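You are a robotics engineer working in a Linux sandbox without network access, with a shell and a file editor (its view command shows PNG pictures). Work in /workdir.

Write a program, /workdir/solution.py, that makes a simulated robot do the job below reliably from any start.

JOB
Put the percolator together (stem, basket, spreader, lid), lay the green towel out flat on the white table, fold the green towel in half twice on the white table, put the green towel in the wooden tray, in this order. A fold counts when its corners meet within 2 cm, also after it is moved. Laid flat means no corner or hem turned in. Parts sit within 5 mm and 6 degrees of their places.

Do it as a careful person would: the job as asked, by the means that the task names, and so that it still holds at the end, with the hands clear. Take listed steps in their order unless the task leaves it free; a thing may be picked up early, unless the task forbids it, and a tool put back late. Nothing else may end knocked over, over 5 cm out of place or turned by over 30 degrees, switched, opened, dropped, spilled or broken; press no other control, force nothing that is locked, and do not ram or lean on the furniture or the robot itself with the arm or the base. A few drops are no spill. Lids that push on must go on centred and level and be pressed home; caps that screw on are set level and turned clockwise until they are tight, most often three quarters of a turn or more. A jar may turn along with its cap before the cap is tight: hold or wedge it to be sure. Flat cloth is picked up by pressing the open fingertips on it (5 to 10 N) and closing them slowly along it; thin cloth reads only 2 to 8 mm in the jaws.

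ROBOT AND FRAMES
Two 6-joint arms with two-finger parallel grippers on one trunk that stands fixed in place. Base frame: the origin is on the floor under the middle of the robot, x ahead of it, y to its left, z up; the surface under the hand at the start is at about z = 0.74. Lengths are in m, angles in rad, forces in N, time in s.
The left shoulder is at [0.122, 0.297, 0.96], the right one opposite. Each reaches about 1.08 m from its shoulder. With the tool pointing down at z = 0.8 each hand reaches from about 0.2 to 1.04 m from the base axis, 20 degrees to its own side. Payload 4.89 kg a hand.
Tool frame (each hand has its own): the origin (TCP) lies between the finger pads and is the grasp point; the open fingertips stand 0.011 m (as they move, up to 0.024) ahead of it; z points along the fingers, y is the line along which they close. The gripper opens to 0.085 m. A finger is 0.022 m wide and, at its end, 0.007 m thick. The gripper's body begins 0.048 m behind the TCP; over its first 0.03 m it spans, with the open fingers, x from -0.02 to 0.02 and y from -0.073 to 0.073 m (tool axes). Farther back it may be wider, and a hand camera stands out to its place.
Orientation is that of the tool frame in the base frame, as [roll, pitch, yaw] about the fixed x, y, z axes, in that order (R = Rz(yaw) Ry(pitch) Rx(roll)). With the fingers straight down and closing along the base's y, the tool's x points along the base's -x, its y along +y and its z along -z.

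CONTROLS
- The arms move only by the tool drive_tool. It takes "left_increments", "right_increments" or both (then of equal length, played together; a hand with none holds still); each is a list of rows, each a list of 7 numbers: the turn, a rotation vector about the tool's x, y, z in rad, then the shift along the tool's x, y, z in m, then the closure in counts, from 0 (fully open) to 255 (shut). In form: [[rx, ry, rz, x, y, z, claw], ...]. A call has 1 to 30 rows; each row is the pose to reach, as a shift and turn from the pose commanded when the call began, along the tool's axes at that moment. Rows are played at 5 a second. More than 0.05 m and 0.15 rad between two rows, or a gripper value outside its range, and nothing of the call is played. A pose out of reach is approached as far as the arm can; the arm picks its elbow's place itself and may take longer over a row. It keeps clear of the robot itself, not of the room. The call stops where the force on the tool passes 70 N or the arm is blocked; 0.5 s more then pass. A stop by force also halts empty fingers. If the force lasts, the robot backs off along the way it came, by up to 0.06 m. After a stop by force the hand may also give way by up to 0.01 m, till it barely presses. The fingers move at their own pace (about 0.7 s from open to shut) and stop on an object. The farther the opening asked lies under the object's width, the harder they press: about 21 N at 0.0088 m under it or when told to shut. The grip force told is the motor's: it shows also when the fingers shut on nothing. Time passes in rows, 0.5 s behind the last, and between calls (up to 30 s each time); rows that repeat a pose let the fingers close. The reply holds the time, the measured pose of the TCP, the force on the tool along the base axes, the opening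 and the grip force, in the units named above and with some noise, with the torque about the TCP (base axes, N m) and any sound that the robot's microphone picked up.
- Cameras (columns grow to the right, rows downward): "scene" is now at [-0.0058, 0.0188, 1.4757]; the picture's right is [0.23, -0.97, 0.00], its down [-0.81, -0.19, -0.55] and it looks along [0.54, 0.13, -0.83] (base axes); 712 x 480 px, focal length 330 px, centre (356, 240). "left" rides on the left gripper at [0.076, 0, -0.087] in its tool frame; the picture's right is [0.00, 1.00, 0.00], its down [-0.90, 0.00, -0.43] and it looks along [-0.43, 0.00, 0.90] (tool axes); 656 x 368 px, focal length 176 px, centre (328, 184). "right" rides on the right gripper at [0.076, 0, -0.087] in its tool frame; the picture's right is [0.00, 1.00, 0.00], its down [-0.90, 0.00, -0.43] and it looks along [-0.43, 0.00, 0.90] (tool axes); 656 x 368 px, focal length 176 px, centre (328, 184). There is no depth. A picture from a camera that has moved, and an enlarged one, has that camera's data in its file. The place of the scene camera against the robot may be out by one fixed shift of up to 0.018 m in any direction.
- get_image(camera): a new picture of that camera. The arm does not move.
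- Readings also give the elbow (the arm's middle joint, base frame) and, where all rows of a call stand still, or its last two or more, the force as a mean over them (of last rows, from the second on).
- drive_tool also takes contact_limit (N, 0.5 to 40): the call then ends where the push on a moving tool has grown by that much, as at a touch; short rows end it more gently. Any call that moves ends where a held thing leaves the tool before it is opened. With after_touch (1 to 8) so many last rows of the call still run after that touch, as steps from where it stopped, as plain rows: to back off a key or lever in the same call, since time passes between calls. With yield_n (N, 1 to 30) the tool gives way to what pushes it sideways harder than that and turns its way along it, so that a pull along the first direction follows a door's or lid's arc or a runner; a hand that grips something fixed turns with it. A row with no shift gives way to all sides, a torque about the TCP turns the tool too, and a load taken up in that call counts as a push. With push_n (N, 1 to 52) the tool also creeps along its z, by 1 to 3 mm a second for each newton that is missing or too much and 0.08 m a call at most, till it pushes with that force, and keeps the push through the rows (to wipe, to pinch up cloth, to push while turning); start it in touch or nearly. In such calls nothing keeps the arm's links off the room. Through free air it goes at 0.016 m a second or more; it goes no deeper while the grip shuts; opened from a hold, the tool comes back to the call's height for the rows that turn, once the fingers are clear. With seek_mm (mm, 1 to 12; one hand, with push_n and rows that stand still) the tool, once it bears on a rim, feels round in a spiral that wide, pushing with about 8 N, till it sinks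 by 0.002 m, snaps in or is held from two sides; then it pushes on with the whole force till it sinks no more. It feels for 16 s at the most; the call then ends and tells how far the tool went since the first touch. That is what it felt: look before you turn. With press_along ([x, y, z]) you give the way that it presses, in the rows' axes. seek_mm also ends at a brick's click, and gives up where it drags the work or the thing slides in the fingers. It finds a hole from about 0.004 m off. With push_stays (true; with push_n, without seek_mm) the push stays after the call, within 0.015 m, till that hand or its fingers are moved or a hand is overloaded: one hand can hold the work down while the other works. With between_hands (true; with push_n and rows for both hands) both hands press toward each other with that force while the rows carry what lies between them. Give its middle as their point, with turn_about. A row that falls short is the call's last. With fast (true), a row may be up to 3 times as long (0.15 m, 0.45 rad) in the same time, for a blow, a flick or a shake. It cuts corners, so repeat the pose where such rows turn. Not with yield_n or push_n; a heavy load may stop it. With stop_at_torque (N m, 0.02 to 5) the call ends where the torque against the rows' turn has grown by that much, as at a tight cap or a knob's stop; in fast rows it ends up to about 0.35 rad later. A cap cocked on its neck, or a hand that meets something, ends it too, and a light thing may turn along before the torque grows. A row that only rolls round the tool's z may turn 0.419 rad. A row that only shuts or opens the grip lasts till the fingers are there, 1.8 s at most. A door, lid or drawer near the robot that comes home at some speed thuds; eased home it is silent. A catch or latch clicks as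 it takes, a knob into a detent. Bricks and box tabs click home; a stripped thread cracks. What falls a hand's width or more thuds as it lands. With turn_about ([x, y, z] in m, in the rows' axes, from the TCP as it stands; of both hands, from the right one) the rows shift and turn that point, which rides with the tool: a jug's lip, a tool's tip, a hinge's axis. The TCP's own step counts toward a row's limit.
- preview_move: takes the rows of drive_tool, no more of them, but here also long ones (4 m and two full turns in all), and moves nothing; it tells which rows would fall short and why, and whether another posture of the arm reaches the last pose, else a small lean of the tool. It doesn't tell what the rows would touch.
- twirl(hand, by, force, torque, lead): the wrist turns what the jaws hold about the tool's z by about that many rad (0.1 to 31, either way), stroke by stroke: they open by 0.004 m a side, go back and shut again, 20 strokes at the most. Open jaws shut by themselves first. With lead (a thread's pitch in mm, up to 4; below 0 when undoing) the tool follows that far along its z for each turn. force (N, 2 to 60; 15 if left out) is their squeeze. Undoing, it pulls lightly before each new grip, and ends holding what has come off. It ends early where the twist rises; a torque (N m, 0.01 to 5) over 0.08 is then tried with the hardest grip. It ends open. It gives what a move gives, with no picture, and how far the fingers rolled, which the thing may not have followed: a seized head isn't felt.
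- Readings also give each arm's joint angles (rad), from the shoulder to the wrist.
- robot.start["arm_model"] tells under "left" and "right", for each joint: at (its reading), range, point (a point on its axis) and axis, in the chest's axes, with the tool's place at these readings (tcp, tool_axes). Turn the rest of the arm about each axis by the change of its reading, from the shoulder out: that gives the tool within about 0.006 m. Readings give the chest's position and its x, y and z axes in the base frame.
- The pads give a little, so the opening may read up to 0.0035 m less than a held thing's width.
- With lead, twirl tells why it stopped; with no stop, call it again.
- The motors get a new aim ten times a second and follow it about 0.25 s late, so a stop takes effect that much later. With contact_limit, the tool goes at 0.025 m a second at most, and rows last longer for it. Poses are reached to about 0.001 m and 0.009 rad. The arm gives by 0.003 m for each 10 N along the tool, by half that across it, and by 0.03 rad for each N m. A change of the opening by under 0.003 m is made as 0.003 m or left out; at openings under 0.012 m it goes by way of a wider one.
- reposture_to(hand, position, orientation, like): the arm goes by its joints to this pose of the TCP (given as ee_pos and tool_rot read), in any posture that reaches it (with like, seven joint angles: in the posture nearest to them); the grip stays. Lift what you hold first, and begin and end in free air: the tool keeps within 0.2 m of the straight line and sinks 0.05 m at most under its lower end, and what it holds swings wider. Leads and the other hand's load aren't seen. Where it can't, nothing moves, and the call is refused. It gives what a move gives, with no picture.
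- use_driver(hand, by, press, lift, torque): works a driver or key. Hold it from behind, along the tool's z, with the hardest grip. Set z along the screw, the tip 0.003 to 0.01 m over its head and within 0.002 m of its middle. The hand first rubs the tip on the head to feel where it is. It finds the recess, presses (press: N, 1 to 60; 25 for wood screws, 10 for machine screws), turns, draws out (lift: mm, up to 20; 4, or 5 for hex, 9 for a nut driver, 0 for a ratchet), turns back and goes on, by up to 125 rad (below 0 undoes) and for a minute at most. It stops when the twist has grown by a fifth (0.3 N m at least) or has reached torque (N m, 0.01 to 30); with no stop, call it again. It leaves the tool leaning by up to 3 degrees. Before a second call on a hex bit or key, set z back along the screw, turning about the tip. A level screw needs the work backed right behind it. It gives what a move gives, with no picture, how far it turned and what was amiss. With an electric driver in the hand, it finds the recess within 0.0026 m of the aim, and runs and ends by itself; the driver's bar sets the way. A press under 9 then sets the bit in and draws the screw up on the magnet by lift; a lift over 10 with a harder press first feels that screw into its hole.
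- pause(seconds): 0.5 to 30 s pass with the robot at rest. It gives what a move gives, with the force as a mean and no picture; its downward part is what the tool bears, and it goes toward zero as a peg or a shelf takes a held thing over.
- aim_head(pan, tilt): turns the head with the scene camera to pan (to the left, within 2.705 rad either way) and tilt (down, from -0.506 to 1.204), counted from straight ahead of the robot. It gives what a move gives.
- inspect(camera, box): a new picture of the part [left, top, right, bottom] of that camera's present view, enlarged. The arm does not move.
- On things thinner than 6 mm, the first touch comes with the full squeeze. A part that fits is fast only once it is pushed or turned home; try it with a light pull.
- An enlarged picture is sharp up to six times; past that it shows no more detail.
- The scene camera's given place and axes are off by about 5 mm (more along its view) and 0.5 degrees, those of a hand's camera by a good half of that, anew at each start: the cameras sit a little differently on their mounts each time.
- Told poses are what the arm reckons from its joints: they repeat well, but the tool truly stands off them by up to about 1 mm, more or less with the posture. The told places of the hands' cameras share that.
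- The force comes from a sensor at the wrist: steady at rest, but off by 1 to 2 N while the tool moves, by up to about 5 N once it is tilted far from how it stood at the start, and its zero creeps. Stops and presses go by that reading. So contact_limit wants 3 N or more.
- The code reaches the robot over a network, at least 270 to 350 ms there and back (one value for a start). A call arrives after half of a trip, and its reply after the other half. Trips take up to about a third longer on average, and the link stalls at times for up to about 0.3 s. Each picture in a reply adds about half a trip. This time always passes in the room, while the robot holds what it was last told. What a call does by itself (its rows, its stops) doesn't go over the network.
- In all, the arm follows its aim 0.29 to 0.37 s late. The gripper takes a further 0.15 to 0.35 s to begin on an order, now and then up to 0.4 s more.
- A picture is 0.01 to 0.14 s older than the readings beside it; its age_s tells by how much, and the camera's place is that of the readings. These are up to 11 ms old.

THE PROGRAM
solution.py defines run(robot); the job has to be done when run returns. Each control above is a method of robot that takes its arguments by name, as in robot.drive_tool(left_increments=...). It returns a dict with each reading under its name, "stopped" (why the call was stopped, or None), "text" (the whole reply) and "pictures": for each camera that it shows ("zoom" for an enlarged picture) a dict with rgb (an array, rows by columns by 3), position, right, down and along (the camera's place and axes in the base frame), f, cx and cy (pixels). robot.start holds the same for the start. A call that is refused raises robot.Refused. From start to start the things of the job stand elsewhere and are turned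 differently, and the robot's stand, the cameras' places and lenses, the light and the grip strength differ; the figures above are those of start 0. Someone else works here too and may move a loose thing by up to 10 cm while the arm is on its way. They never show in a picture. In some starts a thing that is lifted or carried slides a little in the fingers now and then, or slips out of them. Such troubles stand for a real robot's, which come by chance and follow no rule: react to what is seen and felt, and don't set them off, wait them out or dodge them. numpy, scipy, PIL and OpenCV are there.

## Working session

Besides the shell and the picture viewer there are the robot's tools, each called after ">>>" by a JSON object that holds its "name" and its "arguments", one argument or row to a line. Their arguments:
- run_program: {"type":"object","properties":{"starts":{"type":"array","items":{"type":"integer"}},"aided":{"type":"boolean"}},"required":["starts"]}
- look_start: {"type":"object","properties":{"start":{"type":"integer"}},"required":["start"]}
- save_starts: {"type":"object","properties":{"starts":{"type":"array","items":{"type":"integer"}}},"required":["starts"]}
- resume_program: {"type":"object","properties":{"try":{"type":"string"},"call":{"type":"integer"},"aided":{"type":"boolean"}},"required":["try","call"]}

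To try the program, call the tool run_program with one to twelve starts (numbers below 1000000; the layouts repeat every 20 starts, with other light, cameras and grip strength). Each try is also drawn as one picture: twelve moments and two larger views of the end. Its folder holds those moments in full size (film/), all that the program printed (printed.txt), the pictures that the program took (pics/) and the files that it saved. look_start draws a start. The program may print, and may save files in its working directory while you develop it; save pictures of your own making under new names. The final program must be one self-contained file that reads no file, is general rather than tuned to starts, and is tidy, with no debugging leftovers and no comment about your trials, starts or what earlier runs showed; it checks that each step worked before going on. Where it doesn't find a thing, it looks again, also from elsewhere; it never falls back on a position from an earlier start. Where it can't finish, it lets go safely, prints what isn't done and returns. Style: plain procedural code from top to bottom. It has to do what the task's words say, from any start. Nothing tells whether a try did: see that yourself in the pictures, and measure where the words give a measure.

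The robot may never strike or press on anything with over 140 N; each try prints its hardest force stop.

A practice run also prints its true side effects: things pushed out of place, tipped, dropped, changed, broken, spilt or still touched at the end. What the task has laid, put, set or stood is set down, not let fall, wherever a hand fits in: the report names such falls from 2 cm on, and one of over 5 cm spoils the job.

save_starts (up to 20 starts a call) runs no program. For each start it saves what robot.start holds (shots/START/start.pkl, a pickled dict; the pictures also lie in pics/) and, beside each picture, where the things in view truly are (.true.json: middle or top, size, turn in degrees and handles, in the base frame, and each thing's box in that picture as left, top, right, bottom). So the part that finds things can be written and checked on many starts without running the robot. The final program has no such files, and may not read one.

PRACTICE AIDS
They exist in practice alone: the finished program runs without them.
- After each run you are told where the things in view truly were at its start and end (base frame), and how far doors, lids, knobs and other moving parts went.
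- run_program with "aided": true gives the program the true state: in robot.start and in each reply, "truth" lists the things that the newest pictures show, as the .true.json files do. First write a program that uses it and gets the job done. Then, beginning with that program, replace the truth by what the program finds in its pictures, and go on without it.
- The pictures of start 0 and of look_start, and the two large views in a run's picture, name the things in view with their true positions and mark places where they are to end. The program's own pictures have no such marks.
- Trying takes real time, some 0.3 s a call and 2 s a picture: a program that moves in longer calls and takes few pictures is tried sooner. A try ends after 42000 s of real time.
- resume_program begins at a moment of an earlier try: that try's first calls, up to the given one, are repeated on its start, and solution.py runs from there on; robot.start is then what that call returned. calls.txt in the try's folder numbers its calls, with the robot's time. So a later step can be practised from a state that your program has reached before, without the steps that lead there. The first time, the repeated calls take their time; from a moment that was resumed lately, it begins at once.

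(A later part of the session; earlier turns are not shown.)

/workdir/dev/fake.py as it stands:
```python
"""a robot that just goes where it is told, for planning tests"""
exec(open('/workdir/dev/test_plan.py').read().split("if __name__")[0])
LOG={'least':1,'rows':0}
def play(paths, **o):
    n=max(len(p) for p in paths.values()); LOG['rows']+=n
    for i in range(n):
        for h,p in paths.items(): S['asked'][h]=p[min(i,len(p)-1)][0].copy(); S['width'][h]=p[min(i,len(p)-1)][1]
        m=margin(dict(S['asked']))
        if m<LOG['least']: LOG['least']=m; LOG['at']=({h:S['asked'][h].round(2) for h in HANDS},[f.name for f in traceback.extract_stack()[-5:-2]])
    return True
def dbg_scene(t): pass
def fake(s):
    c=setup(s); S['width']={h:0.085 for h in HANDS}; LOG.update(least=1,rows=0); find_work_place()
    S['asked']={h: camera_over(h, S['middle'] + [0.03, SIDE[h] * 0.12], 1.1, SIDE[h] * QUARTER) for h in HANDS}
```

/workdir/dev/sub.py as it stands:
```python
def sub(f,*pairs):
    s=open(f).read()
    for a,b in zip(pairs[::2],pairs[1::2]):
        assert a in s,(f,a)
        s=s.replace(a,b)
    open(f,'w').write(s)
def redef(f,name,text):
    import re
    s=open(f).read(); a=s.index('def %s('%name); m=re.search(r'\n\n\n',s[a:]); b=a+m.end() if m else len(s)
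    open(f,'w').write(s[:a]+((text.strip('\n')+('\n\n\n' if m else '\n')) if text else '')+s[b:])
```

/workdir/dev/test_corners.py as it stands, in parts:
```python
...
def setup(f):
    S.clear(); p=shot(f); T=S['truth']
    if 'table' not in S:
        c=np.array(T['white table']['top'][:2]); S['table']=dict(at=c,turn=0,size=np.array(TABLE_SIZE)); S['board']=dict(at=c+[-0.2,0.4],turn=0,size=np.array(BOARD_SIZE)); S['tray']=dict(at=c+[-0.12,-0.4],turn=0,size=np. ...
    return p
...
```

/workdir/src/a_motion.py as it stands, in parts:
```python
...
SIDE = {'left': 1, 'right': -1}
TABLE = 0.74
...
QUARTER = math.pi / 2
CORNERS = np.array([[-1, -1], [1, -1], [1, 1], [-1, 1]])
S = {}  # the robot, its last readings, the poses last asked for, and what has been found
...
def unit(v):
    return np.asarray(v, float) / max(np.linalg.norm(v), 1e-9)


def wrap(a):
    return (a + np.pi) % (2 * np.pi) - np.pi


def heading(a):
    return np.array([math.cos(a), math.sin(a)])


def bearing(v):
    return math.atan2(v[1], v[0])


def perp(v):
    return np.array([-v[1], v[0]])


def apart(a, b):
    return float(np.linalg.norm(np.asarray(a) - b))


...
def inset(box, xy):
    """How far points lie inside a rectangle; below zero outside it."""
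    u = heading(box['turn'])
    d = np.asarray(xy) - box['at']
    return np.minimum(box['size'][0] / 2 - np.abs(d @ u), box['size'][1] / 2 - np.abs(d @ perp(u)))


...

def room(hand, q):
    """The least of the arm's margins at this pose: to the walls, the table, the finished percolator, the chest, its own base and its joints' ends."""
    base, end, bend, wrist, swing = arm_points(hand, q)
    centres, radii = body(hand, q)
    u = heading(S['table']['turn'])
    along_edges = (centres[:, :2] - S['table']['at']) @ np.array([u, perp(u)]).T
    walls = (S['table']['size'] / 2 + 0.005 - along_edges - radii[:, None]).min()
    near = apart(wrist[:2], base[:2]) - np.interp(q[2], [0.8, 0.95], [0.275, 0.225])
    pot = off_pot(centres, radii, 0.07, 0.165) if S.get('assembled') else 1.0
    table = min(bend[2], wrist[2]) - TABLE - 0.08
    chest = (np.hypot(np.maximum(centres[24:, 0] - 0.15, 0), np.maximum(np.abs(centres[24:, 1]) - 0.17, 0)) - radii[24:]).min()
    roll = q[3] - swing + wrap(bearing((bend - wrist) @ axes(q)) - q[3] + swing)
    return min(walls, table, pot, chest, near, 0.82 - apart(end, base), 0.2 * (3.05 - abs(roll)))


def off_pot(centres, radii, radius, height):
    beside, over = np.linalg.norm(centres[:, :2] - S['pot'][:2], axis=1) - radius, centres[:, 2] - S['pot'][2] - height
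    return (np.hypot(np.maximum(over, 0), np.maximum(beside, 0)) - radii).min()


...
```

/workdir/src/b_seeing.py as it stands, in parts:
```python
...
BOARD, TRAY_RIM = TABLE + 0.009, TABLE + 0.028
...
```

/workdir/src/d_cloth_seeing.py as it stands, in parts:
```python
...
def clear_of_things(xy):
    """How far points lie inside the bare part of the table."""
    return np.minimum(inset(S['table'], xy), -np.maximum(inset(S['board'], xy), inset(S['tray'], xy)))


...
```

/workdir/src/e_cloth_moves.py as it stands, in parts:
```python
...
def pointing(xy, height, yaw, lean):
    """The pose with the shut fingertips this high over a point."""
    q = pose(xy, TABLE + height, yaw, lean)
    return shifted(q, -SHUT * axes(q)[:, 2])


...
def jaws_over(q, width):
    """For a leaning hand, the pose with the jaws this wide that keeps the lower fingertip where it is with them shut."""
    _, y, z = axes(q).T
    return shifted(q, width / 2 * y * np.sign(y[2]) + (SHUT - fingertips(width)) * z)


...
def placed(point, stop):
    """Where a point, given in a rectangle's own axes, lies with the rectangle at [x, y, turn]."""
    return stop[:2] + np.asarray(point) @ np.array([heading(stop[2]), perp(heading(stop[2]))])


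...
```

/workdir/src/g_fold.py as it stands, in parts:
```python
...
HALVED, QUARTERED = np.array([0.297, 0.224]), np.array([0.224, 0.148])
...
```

View /workdir/tmp/a.png

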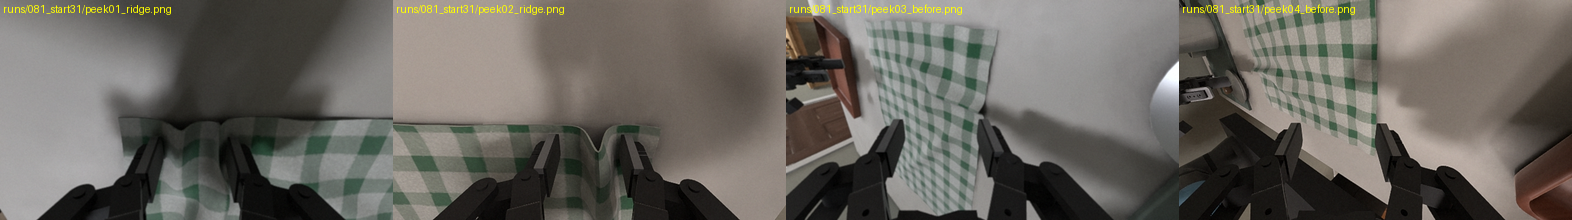

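```bash
cd /workdir && cat dev/test_turn.py | head -30; cat dev/layouts.py | head -30; cat dev/env.py
```

```text
exec(open('/workdir/dev/fake.py').read())
L,W=0.297,0.224
def keys_for(at, way, sg, back=0.38, lean=0.82):
    u=heading(way); v=sg*perp(u)
    near=at-L/2*u+W/2*v
    A=lambda s,d,z,l: pointing(near-s*v+d*u,z,way-sg*QUARTER,l*u)
    B=lambda s,d,z,t: pointing(near-(W-0.018-s)*v+d*u,z,way-sg*np.pi*t,0.8*v)
    return [(jaws_over(A(0.13,-0.008,0.0075,lean),0.05),B(-0.01,0.013,0.01,0)),(A(0.022,0.023,0.0075,lean),B(0,0.013,0.02,0)),
            (A(0.022,L/4,0.06,lean*0.75-back*0.25),B(0,L/4,0.06,0.25)),
            (A(0.022,L/2,0.127,(lean-back)/2),B(0,L/2,0.134,0.5)),(A(0.022,L-0.018,0.015,-back),B(0,L-0.013,0.015,1)),
            (A(0.022,L+0.02,0.03,-back),B(-0.04,L-0.013,0.03,1))]
def best_for(hA, way, sg):
    hB=other(hA); best=(-9,)
    for x in np.arange(0.42,0.74,0.03):
      for dy in np.arange(-0.12,0.121,0.03):
        at=np.array([x,S['middle'][1]+dy])
        rim=placed(np.concatenate([rectangle((L,W))[0][::12,:2],np.array([L,W])/2*[[1,1],[1,-1],[-1,1],[-1,-1]]]),np.array([*at,way]))
        c=clear_of_things(rim).min()
        if c<0.015: continue
        K=keys_for(at,way,sg)
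        if min(clear_of_things(K[0][0][:2]-0.04*heading(way)) if 0 else 1,1)<0: continue
        def br(h,qs,offs):
            o=min(offs,key=lambda o: max(abs(q[3]+o-arm_points(h,q)[4]) for q in (qs[0],qs[-1])))
            qs=[shifted(q,[0,0,0,o]) for q in qs]
            m=1
            for q in qs[::-1]:
                m=min(m,room(h,q))
                if m<best[0]: break
            return m,qs
        ma,qa=br(hA,[k[0] for k in K],2*np.pi*np.arange(-1,2))
import json,glob,numpy as np
def things(s):
    d={}
    for f in sorted(glob.glob(f'/workdir/shots/{s}/pics/*.true.json')):
        t=json.load(open(f)); t=t['things'] if isinstance(t,dict) else t
        d.update({o['name']:o for o in t})
    return d
if __name__=='__main__':
  for s in range(20):
    d=things(s)
    T=d['white table']; W=d.get('wooden tray') or d.get('linen tray')
    tc=T.get('centre') or T.get('top')
    if W is None: print(s,tc,'no tray seen'); continue
    c=np.array((W.get('centre') or W.get('top'))[:2]); a=np.radians(W['yaw']+90)
    u=np.array([np.cos(a),np.sin(a)]); v=np.array([-u[1],u[0]])
    L=c-0.11*u+0.06*v; R=c+0.06*u+0.06*v
    print(s, 'table',tc[:2],'tray',c,round(np.degrees(a)),'left %.2f right %.2f'%(np.linalg.norm(L-[0.06,0.42]),np.linalg.norm(R-[0.06,-0.42])), 'pot', d.get('percolator pot',{}).get('centre'), 'towel', d.get('green towel',{}).get('centre'))
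import sys, glob; sys.path.insert(0, '/workdir/dev')
for _f in sorted(glob.glob('/workdir/src/[a-y]_*.py')): exec(compile(open(_f).read(), _f, 'exec'))
def run(r): pass
exec(open('/workdir/dev/debug.py').read())
def dbg(*a): print(*[_fmt(x) for x in a])
from util import save
def shot(f, use=True):
    d = pickle.load(open(f, 'rb')); p = d['pic']
    for k in ('position', 'right', 'down', 'along'): p[k] = np.array(p[k])
    if use: S.update(d.get('S', {})); S['truth'] = d.get('truth', {})
    return p
def overlay(pic, shape, place, size=300):
    uv=project(pic, place[:3]+shape[0]@axes_at(place).T); c=(uv.min(0)+uv.max(0))/2; R=(uv.max(0)-uv.min(0)).max()*0.65; s=size/(2*R)
    M=np.array([[s,0,size/2-s*(c[0]-0.5)],[0,s,size/2-s*(c[1]-0.5)]])
    im=cv2.warpAffine(pic['rgb'],M,(size,size),flags=cv2.INTER_CUBIC)
    for q in (uv-c)*s+size/2: cv2.circle(im,(int(round(q[0]*8)),int(round(q[1]*8))),6,(255,0,0),-1,cv2.LINE_AA,3)
    return im
```

```bash
cd /workdir && cat dev/fake.py | tail -15; python3 - <<'EOF'
import sys; sys.path.insert(0,'dev')
from sub import *
sub('src/a_motion.py',
"    table = min(bend[2], wrist[2]) - TABLE - 0.08\n",
"    table = min(bend[2], wrist[2]) - TABLE - 0.08\n    tray = (np.hypot(np.minimum(inset(S['tray'], centres[:, :2]), 0), np.maximum(centres[:, 2] - TRAY_RIM, 0)) - radii)[radii >= 0.02].min()\n",
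"return min(walls, table, pot,", "return min(walls, table, tray, pot,",
"to the walls, the table, the finished", "to the walls, the table, the tray, the finished")
EOF
cat > dev/n_edge.py <<'EOF'


def under(xy, height, inward, yaw, width=0.0):
    """The pose that has the lower fingertip at a point under an edge. The wider the jaws, the flatter the hand can lie."""
    return jaws_over(pointing(xy, height, yaw, (0.72 + 2.7 * width) * inward), width)


ARC = ((1, 0.0, 0), (0.8, 0.24, 0.2), (0.57, 0.45, 0.42), (0.44, 0.49, 0.55), (0.24, 0.32, 0.75), (0.08, 0.14, 0.92), (0, 0.02, 1))


def fold_keys(corners, run):
    keys = {}
    for hand, (start, end) in (('right', corners[[0, 1]]), ('left', corners[[3, 2]])):
        u, far = unit(end - start), apart(end, start) - 0.036
        inward = -SIDE[hand] * perp(u)
        goal = end - 0.018 * u + 0.022 * inward
        paths = [[under(start + (0.018 + run) * u - 0.015 * inward, 0.0075, inward, yaw, 0.085), under(goal - far * u, 0.0075, inward, yaw, 0.085)] +
                 [under(goal - s * far * u, 0.0075 + h * far, inward, yaw + SIDE[hand] * np.pi * t) for s, h, t in ARC[1:]] + [under(goal - 0.04 * inward, 0.02, inward, yaw + SIDE[hand] * np.pi)]
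                 for yaw in bearing(u) - SIDE[hand] * np.pi * np.arange(2)]
        keys[hand] = max(((min(room(hand, q) for q in p), p) for p in paths), key=lambda t: t[0])
    return keys
EOF
cat > dev/test_fold.py <<'EOF'
exec(open('/workdir/dev/fake.py').read()); exec(open('/workdir/dev/n_edge.py').read())
def worth(size,spot,run):
    C=placed(CORNERS*size/2,spot); c=clear_of_things(np.linspace(C,np.roll(C,1,0),8)).min()
    if c<0.02: return -1
    k=fold_keys(C,run); return min(c,k['left'][0],k['right'][0])
for s in range(20):
    setup(s); out=[s,S['table']['at']]
    for size,run,turns,xs in ((np.array([.452,.294]),0.1,[0],np.arange(.54,.7,.02)),(HALVED,0.07,[0,0.4,0.8],np.arange(.5,.75,.04))):
        for t in turns:
            b=max(((worth(size,np.array([x,S['middle'][1]+y,t]),run),x,y) for x in xs for y in np.arange(-.09,.1,.03)))
            out.append('| %.3f %.2f %.2f'%b)
    print(*out)
EOF
```

```text
"""a robot that just goes where it is told, for planning tests"""
exec(open('/workdir/dev/test_plan.py').read().split("if __name__")[0])
LOG={'least':1,'rows':0}
def play(paths, **o):
    n=max(len(p) for p in paths.values()); LOG['rows']+=n
    for i in range(n):
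        for h,p in paths.items(): S['asked'][h]=p[min(i,len(p)-1)][0].copy(); S['width'][h]=p[min(i,len(p)-1)][1]
        m=margin(dict(S['asked']))
        if m<LOG['least']: LOG['least']=m; LOG['at']=({h:S['asked'][h].round(2) for h in HANDS},[f.name for f in traceback.extract_stack()[-5:-2]])
    return True
def dbg_scene(t): pass
def fake(s):
    c=setup(s); S['width']={h:0.085 for h in HANDS}; LOG.update(least=1,rows=0); find_work_place()
    S['asked']={h: camera_over(h, S['middle'] + [0.03, SIDE[h] * 0.12], 1.1, SIDE[h] * QUARTER) for h in HANDS}
```

```bash
cd /workdir && sed -i 's/    setup(s); out/    fake(s); out/' dev/test_fold.py && time python3 dev/test_fold.py
```

```text
0 [0.675 0.145] | -0.003 0.54 -0.06 | -0.002 0.50 -0.06 | -0.013 0.50 -0.09 | -0.001 0.58 -0.06
1 [ 0.675 -0.005] | -0.001 0.56 -0.06 | -0.014 0.50 0.00 | -0.019 0.50 -0.03 | 0.019 0.54 -0.03
2 [0.675 0.095] | -0.010 0.54 0.00 | 0.000 0.50 -0.03 | -0.008 0.50 -0.09 | 0.011 0.54 -0.03
3 [0.775 0.195] | 0.011 0.62 -0.03 | 0.011 0.58 -0.06 | -0.009 0.62 -0.09 | -0.035 0.58 -0.03
4 [0.775 0.045] | 0.008 0.62 0.09 | -0.012 0.58 0.00 | -0.003 0.58 -0.09 | 0.028 0.58 -0.03
5 [0.725 0.095] | -0.000 0.58 0.00 | -0.002 0.54 0.00 | 0.002 0.54 -0.09 | 0.021 0.58 -0.06
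6 [0.725 0.145] | -0.002 0.58 0.03 | 0.002 0.54 -0.06 | -0.010 0.58 -0.09 | 0.009 0.58 -0.09
7 [0.675 0.145] | -0.003 0.54 -0.03 | 0.006 0.50 -0.03 | -0.001 0.50 -0.09 | 0.011 0.58 -0.06
8 [0.825 0.195] | 0.001 0.68 -0.03 | -0.001 0.66 -0.06 | -0.009 0.66 -0.09 | -0.059 0.62 -0.06
9 [0.775 0.045] | 0.008 0.62 0.09 | -0.013 0.66 -0.06 | 0.007 0.58 -0.06 | 0.028 0.58 -0.03
10 [0.775 0.095] | 0.008 0.62 0.03 | -0.004 0.58 -0.06 | -0.009 0.58 -0.09 | 0.005 0.58 -0.03
11 [0.625 0.045] | -0.024 0.68 -0.06 | -0.014 0.74 0.09 | -0.026 0.58 0.03 | 0.006 0.54 -0.06
12 [0.675 0.045] | -0.012 0.54 0.06 | -0.010 0.58 -0.09 | -0.013 0.50 -0.09 | 0.015 0.54 -0.06
13 [0.725 0.145] | 0.007 0.58 -0.03 | 0.006 0.54 -0.03 | 0.011 0.54 -0.09 | 0.010 0.58 -0.06
14 [ 0.725 -0.005] | -0.002 0.58 0.09 | -0.013 0.62 -0.09 | -0.017 0.54 -0.09 | 0.019 0.58 -0.03
15 [0.725 0.045] | -0.002 0.58 0.03 | -0.013 0.54 -0.03 | -0.004 0.54 -0.09 | 0.014 0.54 -0.06
16 [0.725 0.095] | -0.001 0.58 0.00 | -0.002 0.54 -0.03 | -0.008 0.54 -0.06 | 0.017 0.58 -0.06
17 [0.725 0.095] | -0.001 0.58 0.00 | -0.001 0.54 -0.03 | 0.011 0.54 -0.09 | 0.025 0.58 -0.06
18 [ 0.725 -0.005] | -0.001 0.58 -0.09 | -0.014 0.62 -0.09 | -0.012 0.54 -0.09 | 0.018 0.54 -0.06
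19 [ 0.725 -0.005] | -0.002 0.58 0.09 | -0.014 0.62 -0.09 | -0.023 0.54 -0.06 | 0.016 0.54 -0.03
real	0m48.077s
user	0m44.187s
sys	0m0.268s
```

```bash
cd /workdir && cat > dev/why.py <<'EOF'
import inspect as _i,re as _re
_src=open('/workdir/src/a_motion.py').read(); _src=_src[_src.index('def room('):_src.index('def off_pot')]
exec(_src.replace('def room','def _terms').replace('return min(','return ('))
def why(h,q):
    t=_terms(h,q); k=int(np.argmin(t)); return '%s%.0f'%(['wall','table','tray','pot','chest','near','reach','roll'][k],1000*t[k])
EOF
sed -i 's/(0.08, 0.14, 0.92), (0, 0.02, 1))/(0.08, 0.14, 0.86), (0, 0.02, 0.88))/; s/yaw + SIDE\[hand\] \* np.pi)\]/yaw + SIDE[hand] * 0.88 * np.pi)]/' dev/n_edge.py
cat > dev/test_fold.py <<'EOF'
exec(open('/workdir/dev/fake.py').read()); exec(open('/workdir/dev/n_edge.py').read()); exec(open('/workdir/dev/why.py').read())
def worth(size,spot,run):
    C=placed(CORNERS*size/2,spot); c=clear_of_things(np.linspace(C,np.roll(C,1,0),8)).min()
    if c<0.02: return -1,''
    k=fold_keys(C,run); h=min(k,key=lambda h:k[h][0]); i=int(np.argmin([room(h,q) for q in k[h][1]]))
    return min(c,k['left'][0],k['right'][0]),h[0]+str(i)+why(h,k[h][1][i])
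for s in range(20):
    fake(s); out=[s,S['table']['at']]
    for size,run,turns,xs in ((np.array([.452,.294]),0.1,[0],np.arange(.54,.7,.02)),(HALVED,0.07,[0,0.5,1.0],np.arange(.5,.75,.04))):
        for t in turns:
            b=max(((*worth(size,np.array([x,S['middle'][1]+y,t]),run),x,y) for x in xs for y in np.arange(-.12,.1,.03)))
            out.append('| %.3f %s %.2f %.2f'%b)
    print(*out)
EOF
python3 dev/test_fold.py
```

```text
0 [0.675 0.145] | -0.002 r0tray-2 0.54 -0.09 | -0.000 l0pot-0 0.54 -0.09 | -0.009 r0tray-9 0.54 -0.09 | -0.015 r8reach-15 0.54 -0.06
1 [ 0.675 -0.005] | 0.002 r1near2 0.54 -0.03 | -0.012 l0pot-12 0.50 0.03 | -0.004 l7pot-4 0.50 -0.06 | 0.019 l7pot19 0.58 -0.06
2 [0.675 0.095] | -0.001 r0tray-1 0.54 -0.06 | 0.000 l7pot0 0.50 -0.03 | -0.001 l8pot-1 0.50 -0.06 | 0.004 l1chest4 0.54 -0.06
3 [0.775 0.195] | 0.011 l0pot11 0.62 -0.03 | 0.011 l7pot11 0.58 -0.06 | -0.003 l8pot-3 0.58 -0.06 | -0.073 r8reach-73 0.58 -0.06
4 [0.775 0.045] | 0.008 l0pot8 0.62 0.09 | -0.007 l7pot-7 0.58 -0.03 | 0.008 l8pot8 0.58 -0.06 | -0.003 r8reach-3 0.58 -0.06
5 [0.725 0.095] | 0.009 l7pot9 0.58 -0.06 | -0.001 l7pot-1 0.54 -0.03 | 0.007 l8pot7 0.54 -0.06 | 0.004 l1chest4 0.54 -0.06
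6 [0.725 0.145] | -0.002 l0pot-2 0.58 0.03 | 0.002 r0tray2 0.54 -0.06 | -0.007 l8pot-7 0.58 -0.09 | -0.004 r8reach-4 0.54 -0.09
7 [0.675 0.145] | 0.001 l1near1 0.54 -0.06 | 0.006 l0pot6 0.50 -0.03 | -0.000 r0tray-0 0.50 -0.09 | -0.001 r8reach-1 0.54 -0.06
8 [0.825 0.195] | 0.001 l0pot1 0.68 -0.03 | 0.008 l8pot8 0.62 -0.06 | 0.001 r0tray1 0.62 -0.06 | -0.110 r8reach-110 0.62 -0.06
9 [0.775 0.045] | 0.008 l0pot8 0.62 0.03 | -0.006 l7pot-6 0.58 0.00 | 0.020 r1tray20 0.58 -0.06 | 0.004 r8reach4 0.58 -0.06
10 [0.775 0.095] | 0.010 l0pot10 0.62 -0.03 | -0.001 l7pot-1 0.58 -0.06 | -0.009 l8pot-9 0.58 -0.06 | -0.044 r8reach-44 0.58 -0.03
11 [0.625 0.045] | -0.013 l0pot-13 0.54 -0.09 | -0.013 l0pot-13 0.50 -0.06 | -0.024 l7pot-24 0.58 0.09 | 0.008 l1chest8 0.54 -0.09
12 [0.675 0.045] | -0.006 l0pot-6 0.54 -0.03 | -0.006 l7pot-6 0.50 -0.03 | -0.008 l8pot-8 0.50 -0.06 | 0.007 l1chest7 0.54 -0.06
13 [0.725 0.145] | 0.011 l7pot11 0.58 -0.06 | 0.006 l7pot6 0.54 -0.03 | 0.011 l8pot11 0.54 -0.06 | 0.003 l1chest3 0.54 -0.09
14 [ 0.725 -0.005] | 0.008 l7pot8 0.58 -0.06 | -0.010 l8pot-10 0.54 0.00 | -0.003 r0tray-3 0.54 -0.09 | 0.011 r8reach11 0.58 -0.06
15 [0.725 0.045] | 0.006 l0pot6 0.58 -0.06 | -0.004 l7pot-4 0.54 -0.03 | 0.001 r0tray1 0.54 -0.09 | 0.006 l1chest6 0.54 -0.06
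16 [0.725 0.095] | 0.005 l0pot5 0.58 -0.03 | -0.001 l7pot-1 0.54 -0.03 | 0.004 r1tray4 0.54 -0.06 | 0.004 l1chest4 0.54 -0.06
17 [0.725 0.095] | 0.012 l0pot12 0.60 -0.09 | -0.000 l7pot-0 0.54 -0.03 | 0.021 r0tray21 0.54 -0.09 | 0.006 l1chest6 0.54 -0.09
18 [ 0.725 -0.005] | 0.007 l0pot7 0.58 -0.06 | -0.012 l7pot-12 0.54 -0.03 | 0.000 r0tray0 0.54 -0.09 | 0.009 l1chest9 0.54 -0.06
19 [ 0.725 -0.005] | -0.002 l0pot-2 0.58 0.00 | -0.012 l7pot-12 0.54 -0.03 | -0.009 l8pot-9 0.54 -0.06 | 0.009 r8reach9 0.58 -0.06
```

```bash
cd /workdir && cat > dev/test_fold.py <<'EOF'
exec(open('/workdir/dev/fake.py').read()); exec(open('/workdir/dev/n_edge.py').read()); exec(open('/workdir/dev/why.py').read())
def worth(size,spot,back):
    C=placed(CORNERS*size/2,spot); c=clear_of_things(np.linspace(C,np.roll(C,1,0),8)).min()
    if c<0.015: return -1,''
    k=fold_keys(C,0.05); u=heading(spot[2]); v=perp(u); yaw=spot[2]-QUARTER
    P=[under(C[0]+0.07*v-0.015*u,0.03,u,yaw+0.9,0.04),under(C[3]-0.022*v+0.023*u,0.0075,u,yaw,0.03),pointing(C[2]-0.022*v-0.024*u,0.015,yaw,-back*u),pointing(C[2]-0.022*v+0.012*u,0.027,yaw,-back*u)]
    k['left']=(min(room('left',q) for q in P),P)
    h=min(k,key=lambda h:k[h][0]); i=int(np.argmin([room(h,q) for q in k[h][1]]))
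    return min(k['left'][0],k['right'][0]),h[0]+str(i)+why(h,k[h][1][i])
for s in range(20):
    fake(s); out=[s,S['table']['at']]
    for t,back in ((0,0.38),(0,0.2),(0.25,0.3)):
            b=max(((*worth(np.array([.452,.294]),np.array([x,S['middle'][1]+y,t]),back),x,y) for x in np.arange(.54,.76,.02) for y in np.arange(-.09,.1,.03)))
            out.append('| %.3f %s %.2f %.2f'%b)
    print(*out)
EOF
python3 dev/test_fold.py
```

```text
0 [0.675 0.145] | -0.029 l3reach-29 0.66 0.00 | -0.003 l1near-3 0.68 0.00 | -0.008 r0tray-8 0.66 -0.03
1 [ 0.675 -0.005] | -0.033 l0chest-33 0.64 0.09 | -0.013 l0chest-13 0.66 0.06 | 0.004 l3reach4 0.68 0.06
2 [0.675 0.095] | -0.030 l1near-30 0.66 0.09 | -0.001 l0chest-1 0.68 0.06 | -0.002 l1chest-2 0.66 0.03
3 [0.775 0.195] | -0.028 l1near-28 0.66 -0.03 | -0.001 l0chest-1 0.68 -0.06 | -0.009 r0tray-9 0.66 -0.06
4 [0.775 0.045] | -0.034 l3reach-34 0.64 0.00 | -0.003 l3reach-3 0.68 0.09 | 0.003 r8reach3 0.68 0.00
5 [0.725 0.095] | -0.028 l1near-28 0.66 0.09 | -0.001 l0chest-1 0.68 0.06 | 0.000 r0tray0 0.68 -0.03
6 [0.725 0.145] | -0.028 l3reach-28 0.66 0.00 | -0.002 l3reach-2 0.68 -0.03 | -0.002 r7reach-2 0.66 -0.03
7 [0.675 0.145] | -0.029 l3reach-29 0.66 0.03 | -0.002 l1near-2 0.68 0.03 | -0.000 r7reach-0 0.66 0.00
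8 [0.825 0.195] | -0.030 l1near-30 0.66 -0.03 | -0.001 l0chest-1 0.68 -0.06 | -0.045 r7reach-45 0.70 -0.06
9 [0.775 0.045] | -0.032 l0chest-32 0.64 0.03 | -0.006 l3reach-6 0.68 0.09 | 0.003 l3reach3 0.68 0.00
10 [0.775 0.095] | -0.028 l1near-28 0.66 0.06 | -0.001 l0chest-1 0.68 0.03 | -0.004 l1chest-4 0.66 0.00
11 [0.625 0.045] | -0.032 l3reach-32 0.64 0.00 | -0.002 l3reach-2 0.68 0.09 | 0.003 r8reach3 0.68 0.00
12 [0.675 0.045] | -0.032 l0chest-32 0.64 0.00 | -0.001 l3reach-1 0.68 0.09 | 0.002 r8reach2 0.68 0.00
13 [0.725 0.145] | -0.029 l3reach-29 0.66 0.03 | -0.003 l3reach-3 0.68 0.00 | -0.001 r7reach-1 0.66 0.00
14 [ 0.725 -0.005] | -0.033 l0chest-33 0.64 0.06 | -0.011 l3reach-11 0.68 0.09 | 0.005 l3reach5 0.68 0.03
15 [0.725 0.045] | -0.030 l3reach-30 0.66 0.09 | -0.002 l0chest-2 0.68 0.09 | -0.001 r8reach-1 0.68 0.00
16 [0.725 0.095] | -0.029 l1near-29 0.66 0.09 | -0.001 l0chest-1 0.68 0.06 | -0.003 l1chest-3 0.66 0.03
17 [0.725 0.095] | -0.030 l1near-30 0.66 0.09 | -0.001 l0chest-1 0.68 0.06 | 0.000 r8reach0 0.68 -0.03
18 [ 0.725 -0.005] | -0.033 l0chest-33 0.64 0.06 | -0.009 l3reach-9 0.68 0.09 | 0.004 r8reach4 0.68 0.03
19 [ 0.725 -0.005] | -0.033 l0chest-33 0.64 0.06 | -0.009 l3reach-9 0.68 0.09 | 0.004 r8reach4 0.68 0.03
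```

```bash
cd /workdir && wc -l src/*.py dev/*.py dev/*.sh && cat src/a_motion.py
```

```text
   248 src/a_motion.py
   259 src/b_seeing.py
   273 src/c_percolator.py
   113 src/c_stem.py
   137 src/d_cloth_seeing.py
   251 src/e_cloth_moves.py
   204 src/f_flatten.py
   226 src/g_fold.py
    50 src/z_run.py
   220 dev/base.py
    15 dev/build.py
    13 dev/close.py
    75 dev/cloth.py
   102 dev/debug.py
    36 dev/dims.py
    17 dev/env.py
    14 dev/fake.py
   130 dev/g_fold_old.py
    17 dev/layouts.py
    15 dev/mont.py
    12 dev/moved.py
    21 dev/n_edge.py
    91 dev/parts.py
    28 dev/plan.py
    17 dev/r1.py
     8 dev/r2.py
     5 dev/r3.py
    51 dev/r3_pinch.py
     9 dev/r4.py
    50 dev/r5.py
    17 dev/release_stats.py
    10 dev/sub.py
     5 dev/sumlog.py
    93 dev/survey.py
     7 dev/t.py
    33 dev/t1.py
    34 dev/t10.py
    32 dev/t11.py
    19 dev/t12.py
    27 dev/t13.py
    14 dev/t14.py
    22 dev/t15.py
    28 dev/t16.py
    10 dev/t17.py
    47 dev/t18.py
    11 dev/t19.py
    28 dev/t2.py
    15 dev/t20.py
    24 dev/t3.py
    20 dev/t4.py
    20 dev/t5.py
    25 dev/t6.py
    17 dev/t7.py
    22 dev/t8.py
    36 dev/t9.py
    15 dev/test_close.py
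    24 dev/test_corners.py
    15 dev/test_fold.py
    38 dev/test_parts.py
    20 dev/test_plan.py
    10 dev/test_sheet.py
    28 dev/test_survey.py
    46 dev/test_turn.py
    30 dev/util.py
     5 dev/why.py
     7 dev/zoom.py
     3 dev/flog.sh
     5 dev/l.sh
     5 dev/looks.sh
     3 dev/tlog.sh
  3577 total
"""Puts the percolator together, lays the green towel flat, folds it twice and puts it in the tray.

A hand's pose is [x, y, z, yaw, lean x, lean y]: at yaw 0 the jaws close along y and the camera stands
on the robot's side; the lean is the way and the angle that the fingertips swing from straight down.
"""
import math

import cv2
import numpy as np
from scipy.optimize import least_squares
from scipy.signal import fftconvolve
from scipy.spatial.distance import cdist
from scipy.spatial.transform import Rotation as Rot

HANDS = ('left', 'right')
SIDE = {'left': 1, 'right': -1}
TABLE = 0.74
FLIP = np.diag([-1.0, 1.0, -1.0])
UP = np.array([0.0, 0.0, 1.0])
QUARTER = math.pi / 2
CORNERS = np.array([[-1, -1], [1, -1], [1, 1], [-1, 1]])

S = {}  # the robot, its last readings, the poses last asked for, and what has been found


class Unfinished(Exception):
    """A step could not be done."""


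# ---------------------------------------------------------------- geometry

def unit(v):
    return np.asarray(v, float) / max(np.linalg.norm(v), 1e-9)


def wrap(a):
    return (a + np.pi) % (2 * np.pi) - np.pi


def heading(a):
    return np.array([math.cos(a), math.sin(a)])


def bearing(v):
    return math.atan2(v[1], v[0])


def perp(v):
    return np.array([-v[1], v[0]])


def apart(a, b):
    return float(np.linalg.norm(np.asarray(a) - b))


def pose(xy, z, yaw=0.0, lean=(0.0, 0.0)):
    return np.array([xy[0], xy[1], z, yaw, lean[0], lean[1]], float)


def axes(q):
    return cv2.Rodrigues(np.array([q[5], -q[4], 0]))[0] @ cv2.Rodrigues(q[3] * UP)[0] @ FLIP


def pose_of(position, R, near_yaw):
    sideways = np.hypot(R[0, 2], R[1, 2])
    lean = R[:2, 2] * math.atan2(sideways, -R[2, 2]) / max(sideways, 1e-9)
    level = Rot.from_rotvec([-lean[1], lean[0], 0]).as_matrix() @ R @ FLIP
    return np.array([*position, near_yaw + wrap(bearing(level[:, 0]) - near_yaw), *lean])


def shifted(q, d):
    return q + np.pad(np.asarray(d, float), (0, 6 - len(d)))


def at_height(q, z):
    return shifted(q, [0, 0, z - q[2]])


def inset(box, xy):
    """How far points lie inside a rectangle; below zero outside it."""
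    u = heading(box['turn'])
    d = np.asarray(xy) - box['at']
    return np.minimum(box['size'][0] / 2 - np.abs(d @ u), box['size'][1] / 2 - np.abs(d @ perp(u)))


# ---------------------------------------------------------------- the arms' bodies

def arm_points(hand, q):
    """The arm's base, the forearm's end, the wrist's two bends, and the bearing of the arm's plane."""
    base = np.array([0.06, 0.42 * SIDE[hand], 0.96])
    z = axes(q)[:, 2]
    wrist = q[:3] - 0.242 * z
    d = wrist - base
    swing = bearing(d) + SIDE[hand] * math.asin(min(1, 0.1333 / np.hypot(d[0], d[1])))
    n = np.append(perp(heading(swing)), 0)
    bend = wrist - 0.0997 * unit(np.cross(z, n))
    return base, bend + SIDE[hand] * 0.1333 * n, bend, wrist, swing


def body(hand, q):
    """The arm at this pose as a set of balls: their centres and radii."""
    base, end, bend, wrist, swing = arm_points(hand, q)
    n, d, far = np.append(perp(heading(swing)), 0), unit(end - base), apart(end, base)
    along = (far ** 2 + 0.425 ** 2 - 0.392 ** 2) / (2 * far)
    up = np.cross(d, n)
    elbow = base + along * d + math.sqrt(max(0.425 ** 2 - along ** 2, 0)) * up * np.sign(up[2])
    inner, p, (x, y, z) = -SIDE[hand] * n, q[:3], axes(q).T
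    links = [(base + 0.138 * inner, elbow + 0.138 * inner, 0.062), (elbow + 0.138 * inner, elbow, 0.062),
             (elbow, end, 0.045), (end - 0.02 * inner, bend, 0.045), (bend, wrist, 0.045),
             (wrist - 0.02 * z, p - 0.09 * z, 0.045), (p - 0.06 * z - 0.045 * y, p - 0.06 * z + 0.045 * y, 0.028),
             (p - 0.04 * z, p + 0.01 * z, 0.016), (p - 0.11 * z, p - 0.09 * z + 0.08 * x, 0.02)]
    t = np.linspace(0, 1, 12)[:, None]
    return np.concatenate([a + t * (b - a) for a, b, _ in links]), np.repeat([r for _, _, r in links], len(t))


def room(hand, q):
    """The least of the arm's margins at this pose: to the walls, the table, the tray, the finished percolator, the chest, its own base and its joints' ends."""
    base, end, bend, wrist, swing = arm_points(hand, q)
    centres, radii = body(hand, q)
    u = heading(S['table']['turn'])
    along_edges = (centres[:, :2] - S['table']['at']) @ np.array([u, perp(u)]).T
    walls = (S['table']['size'] / 2 + 0.005 - along_edges - radii[:, None]).min()
    near = apart(wrist[:2], base[:2]) - np.interp(q[2], [0.8, 0.95], [0.275, 0.225])
    pot = off_pot(centres, radii, 0.07, 0.165) if S.get('assembled') else 1.0
    table = min(bend[2], wrist[2]) - TABLE - 0.08
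    tray = (np.hypot(np.minimum(inset(S['tray'], centres[:, :2]), 0), np.maximum(centres[:, 2] - TRAY_RIM, 0)) - radii)[radii >= 0.02].min()
    chest = (np.hypot(np.maximum(centres[24:, 0] - 0.15, 0), np.maximum(np.abs(centres[24:, 1]) - 0.17, 0)) - radii[24:]).min()
    roll = q[3] - swing + wrap(bearing((bend - wrist) @ axes(q)) - q[3] + swing)
    return min(walls, table, tray, pot, chest, near, 0.82 - apart(end, base), 0.2 * (3.05 - abs(roll)))


def off_pot(centres, radii, radius, height):
    beside, over = np.linalg.norm(centres[:, :2] - S['pot'][:2], axis=1) - radius, centres[:, 2] - S['pot'][2] - height
    return (np.hypot(np.maximum(over, 0), np.maximum(beside, 0)) - radii).min()


def margin(poses):
    """The least room of the hands given, and of their arms to each other."""
    (a, ra), (b, rb) = [body(h, poses.get(h, S['asked'][h])) for h in HANDS]
    between = (cdist(a, b) - ra[:, None] - rb).min() - 0.008
    return min(between, *(room(h, q) for h, q in poses.items()))


def room_beside(hand, q):
    return margin({hand: q})


def within_reach(hand, q, free=room):
    """The nearest pose at the same height that leaves the arm room."""
    for r in np.arange(0, 0.4, 0.015):
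        q_best = max((shifted(q, r * heading(a)) for a in np.arange(8 if r else 1) * np.pi / 4), key=lambda p: free(hand, p))
        if free(hand, q_best) >= 0.02:
            break
    return q_best


# ---------------------------------------------------------------- moving

def measured(hand):
    r = S['last']
    R = Rot.from_euler('xyz', r[hand + '_tool_rot']).as_matrix()
    return pose_of(r[hand + '_ee_pos'], R, -SIDE[hand] * r[hand + '_joint angles'][0])


def here(hand):
    return S['asked'][hand].copy()


def opening(hand):
    return S['last'][hand + '_gripper_width']


def fingertips(width):
    """How far the fingertips stand ahead of the TCP at this opening."""
    return math.sqrt(0.0572 ** 2 - (width / 2 - 0.005) ** 2) - 0.0327


def rows_for(q0, path):
    R0 = axes(q0)
    return [[*map(float, Rot.from_matrix(R0.T @ axes(q)).as_rotvec()), *map(float, R0.T @ (q[:3] - q0[:3])),
             float(np.clip(255 * (1 - width / 0.0853), 0, 255))] for q, width in path]


def play(paths, **options):
    """Plays a list of (pose, opening) for each hand given. True if they all arrived."""
    n = max(len(path) for path in paths.values())
    paths = {h: path + path[-1:] * (n - len(path)) for h, path in paths.items()}
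    for i in range(0, n, 30):
        part = {h: path[i:i + 30] for h, path in paths.items()}
        S['last'] = S['robot'].drive_tool(**{h + '_increments': rows_for(here(h), part[h]) for h in part}, **options)
        arrived = not S['last']['stopped']
        for h in part:
            q, S['width'][h] = part[h][-1][0].copy(), part[h][-1][1]
            m = measured(h)
            off, turned = apart(m[:3], q[:3]), np.abs(m[3:] - q[3:]).max()
            arrived = arrived and (off < 0.01 or 'push_n' in options) and turned < 0.06
            if S['last']['stopped'] or 'push_n' in options or off > 0.002:
                q[:3] = m[:3]
            if turned > 0.02:
                q[3:] = m[3:]
            S['asked'][h] = q
        if not arrived:
            dbg('  stopped:', (S['last']['stopped'] or 'short ' + ' '.join(l for l in S['last']['text'].split('\n') if not l.startswith(('left_', 'right_', 'clock', 'chest', 'head', 'left joints', 'right joints'))))[:150], off, turned)
            return False
    return True


def move(goals, width=None, step=0.045, turn=0.13, hold=0, **options):
    """Moves each hand given through its pose or poses, all hands in step. True if they arrived."""
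    goals = {h: np.atleast_2d(g) for h, g in goals.items()}
    now, paths = {h: here(h) for h in goals}, {h: [] for h in goals}
    for k in range(max(len(g) for g in goals.values())):
        way = {h: g[min(k, len(g) - 1)] - now[h] for h, g in goals.items()}
        n = max(1, *(math.ceil(max(np.linalg.norm(d[:3]) / step, np.linalg.norm(d[3:]) / turn) - 1e-6) for d in way.values()))
        for h in goals:
            paths[h] += [(now[h] + way[h] * j / n, S['width'][h] if width is None else width) for j in range(1, n + 1)]
            now[h] = now[h] + way[h]
    return play({h: path + path[-1:] * hold for h, path in paths.items()}, **options)


def travel(hand, q, over, **options):
    """Goes to a pose by way of this height at least."""
    q0 = here(hand)
    return move({hand: [at_height(q0, max(q0[2], over)), at_height(q, max(q[2], over)), q]}, **options)


def set_jaws(hand, width):
    move({hand: here(hand)}, width=width, hold=1)


def parking(hand):
    return within_reach(hand, pose((0.42, 0.45 * SIDE[hand]), 1.05, -SIDE[hand] * QUARTER / 2))


def park(hand):
    travel(hand, parking(hand), 1.0, width=0.085)


def begin(robot):
    S.update(robot=robot, last=robot.start, lens={}, mount={h: np.zeros(6) for h in HANDS})
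    S['asked'] = {h: measured(h) for h in HANDS}
    S['width'] = {h: opening(h) for h in HANDS}
    for h in HANDS:
        pic, q = robot.start['pictures'][h], measured(h)
        R = axes(q)
        S['lens'][h] = dict(pic, position=R.T @ (pic['position'] - q[:3]), **{k: R.T @ pic[k] for k in ('right', 'down', 'along')})
```

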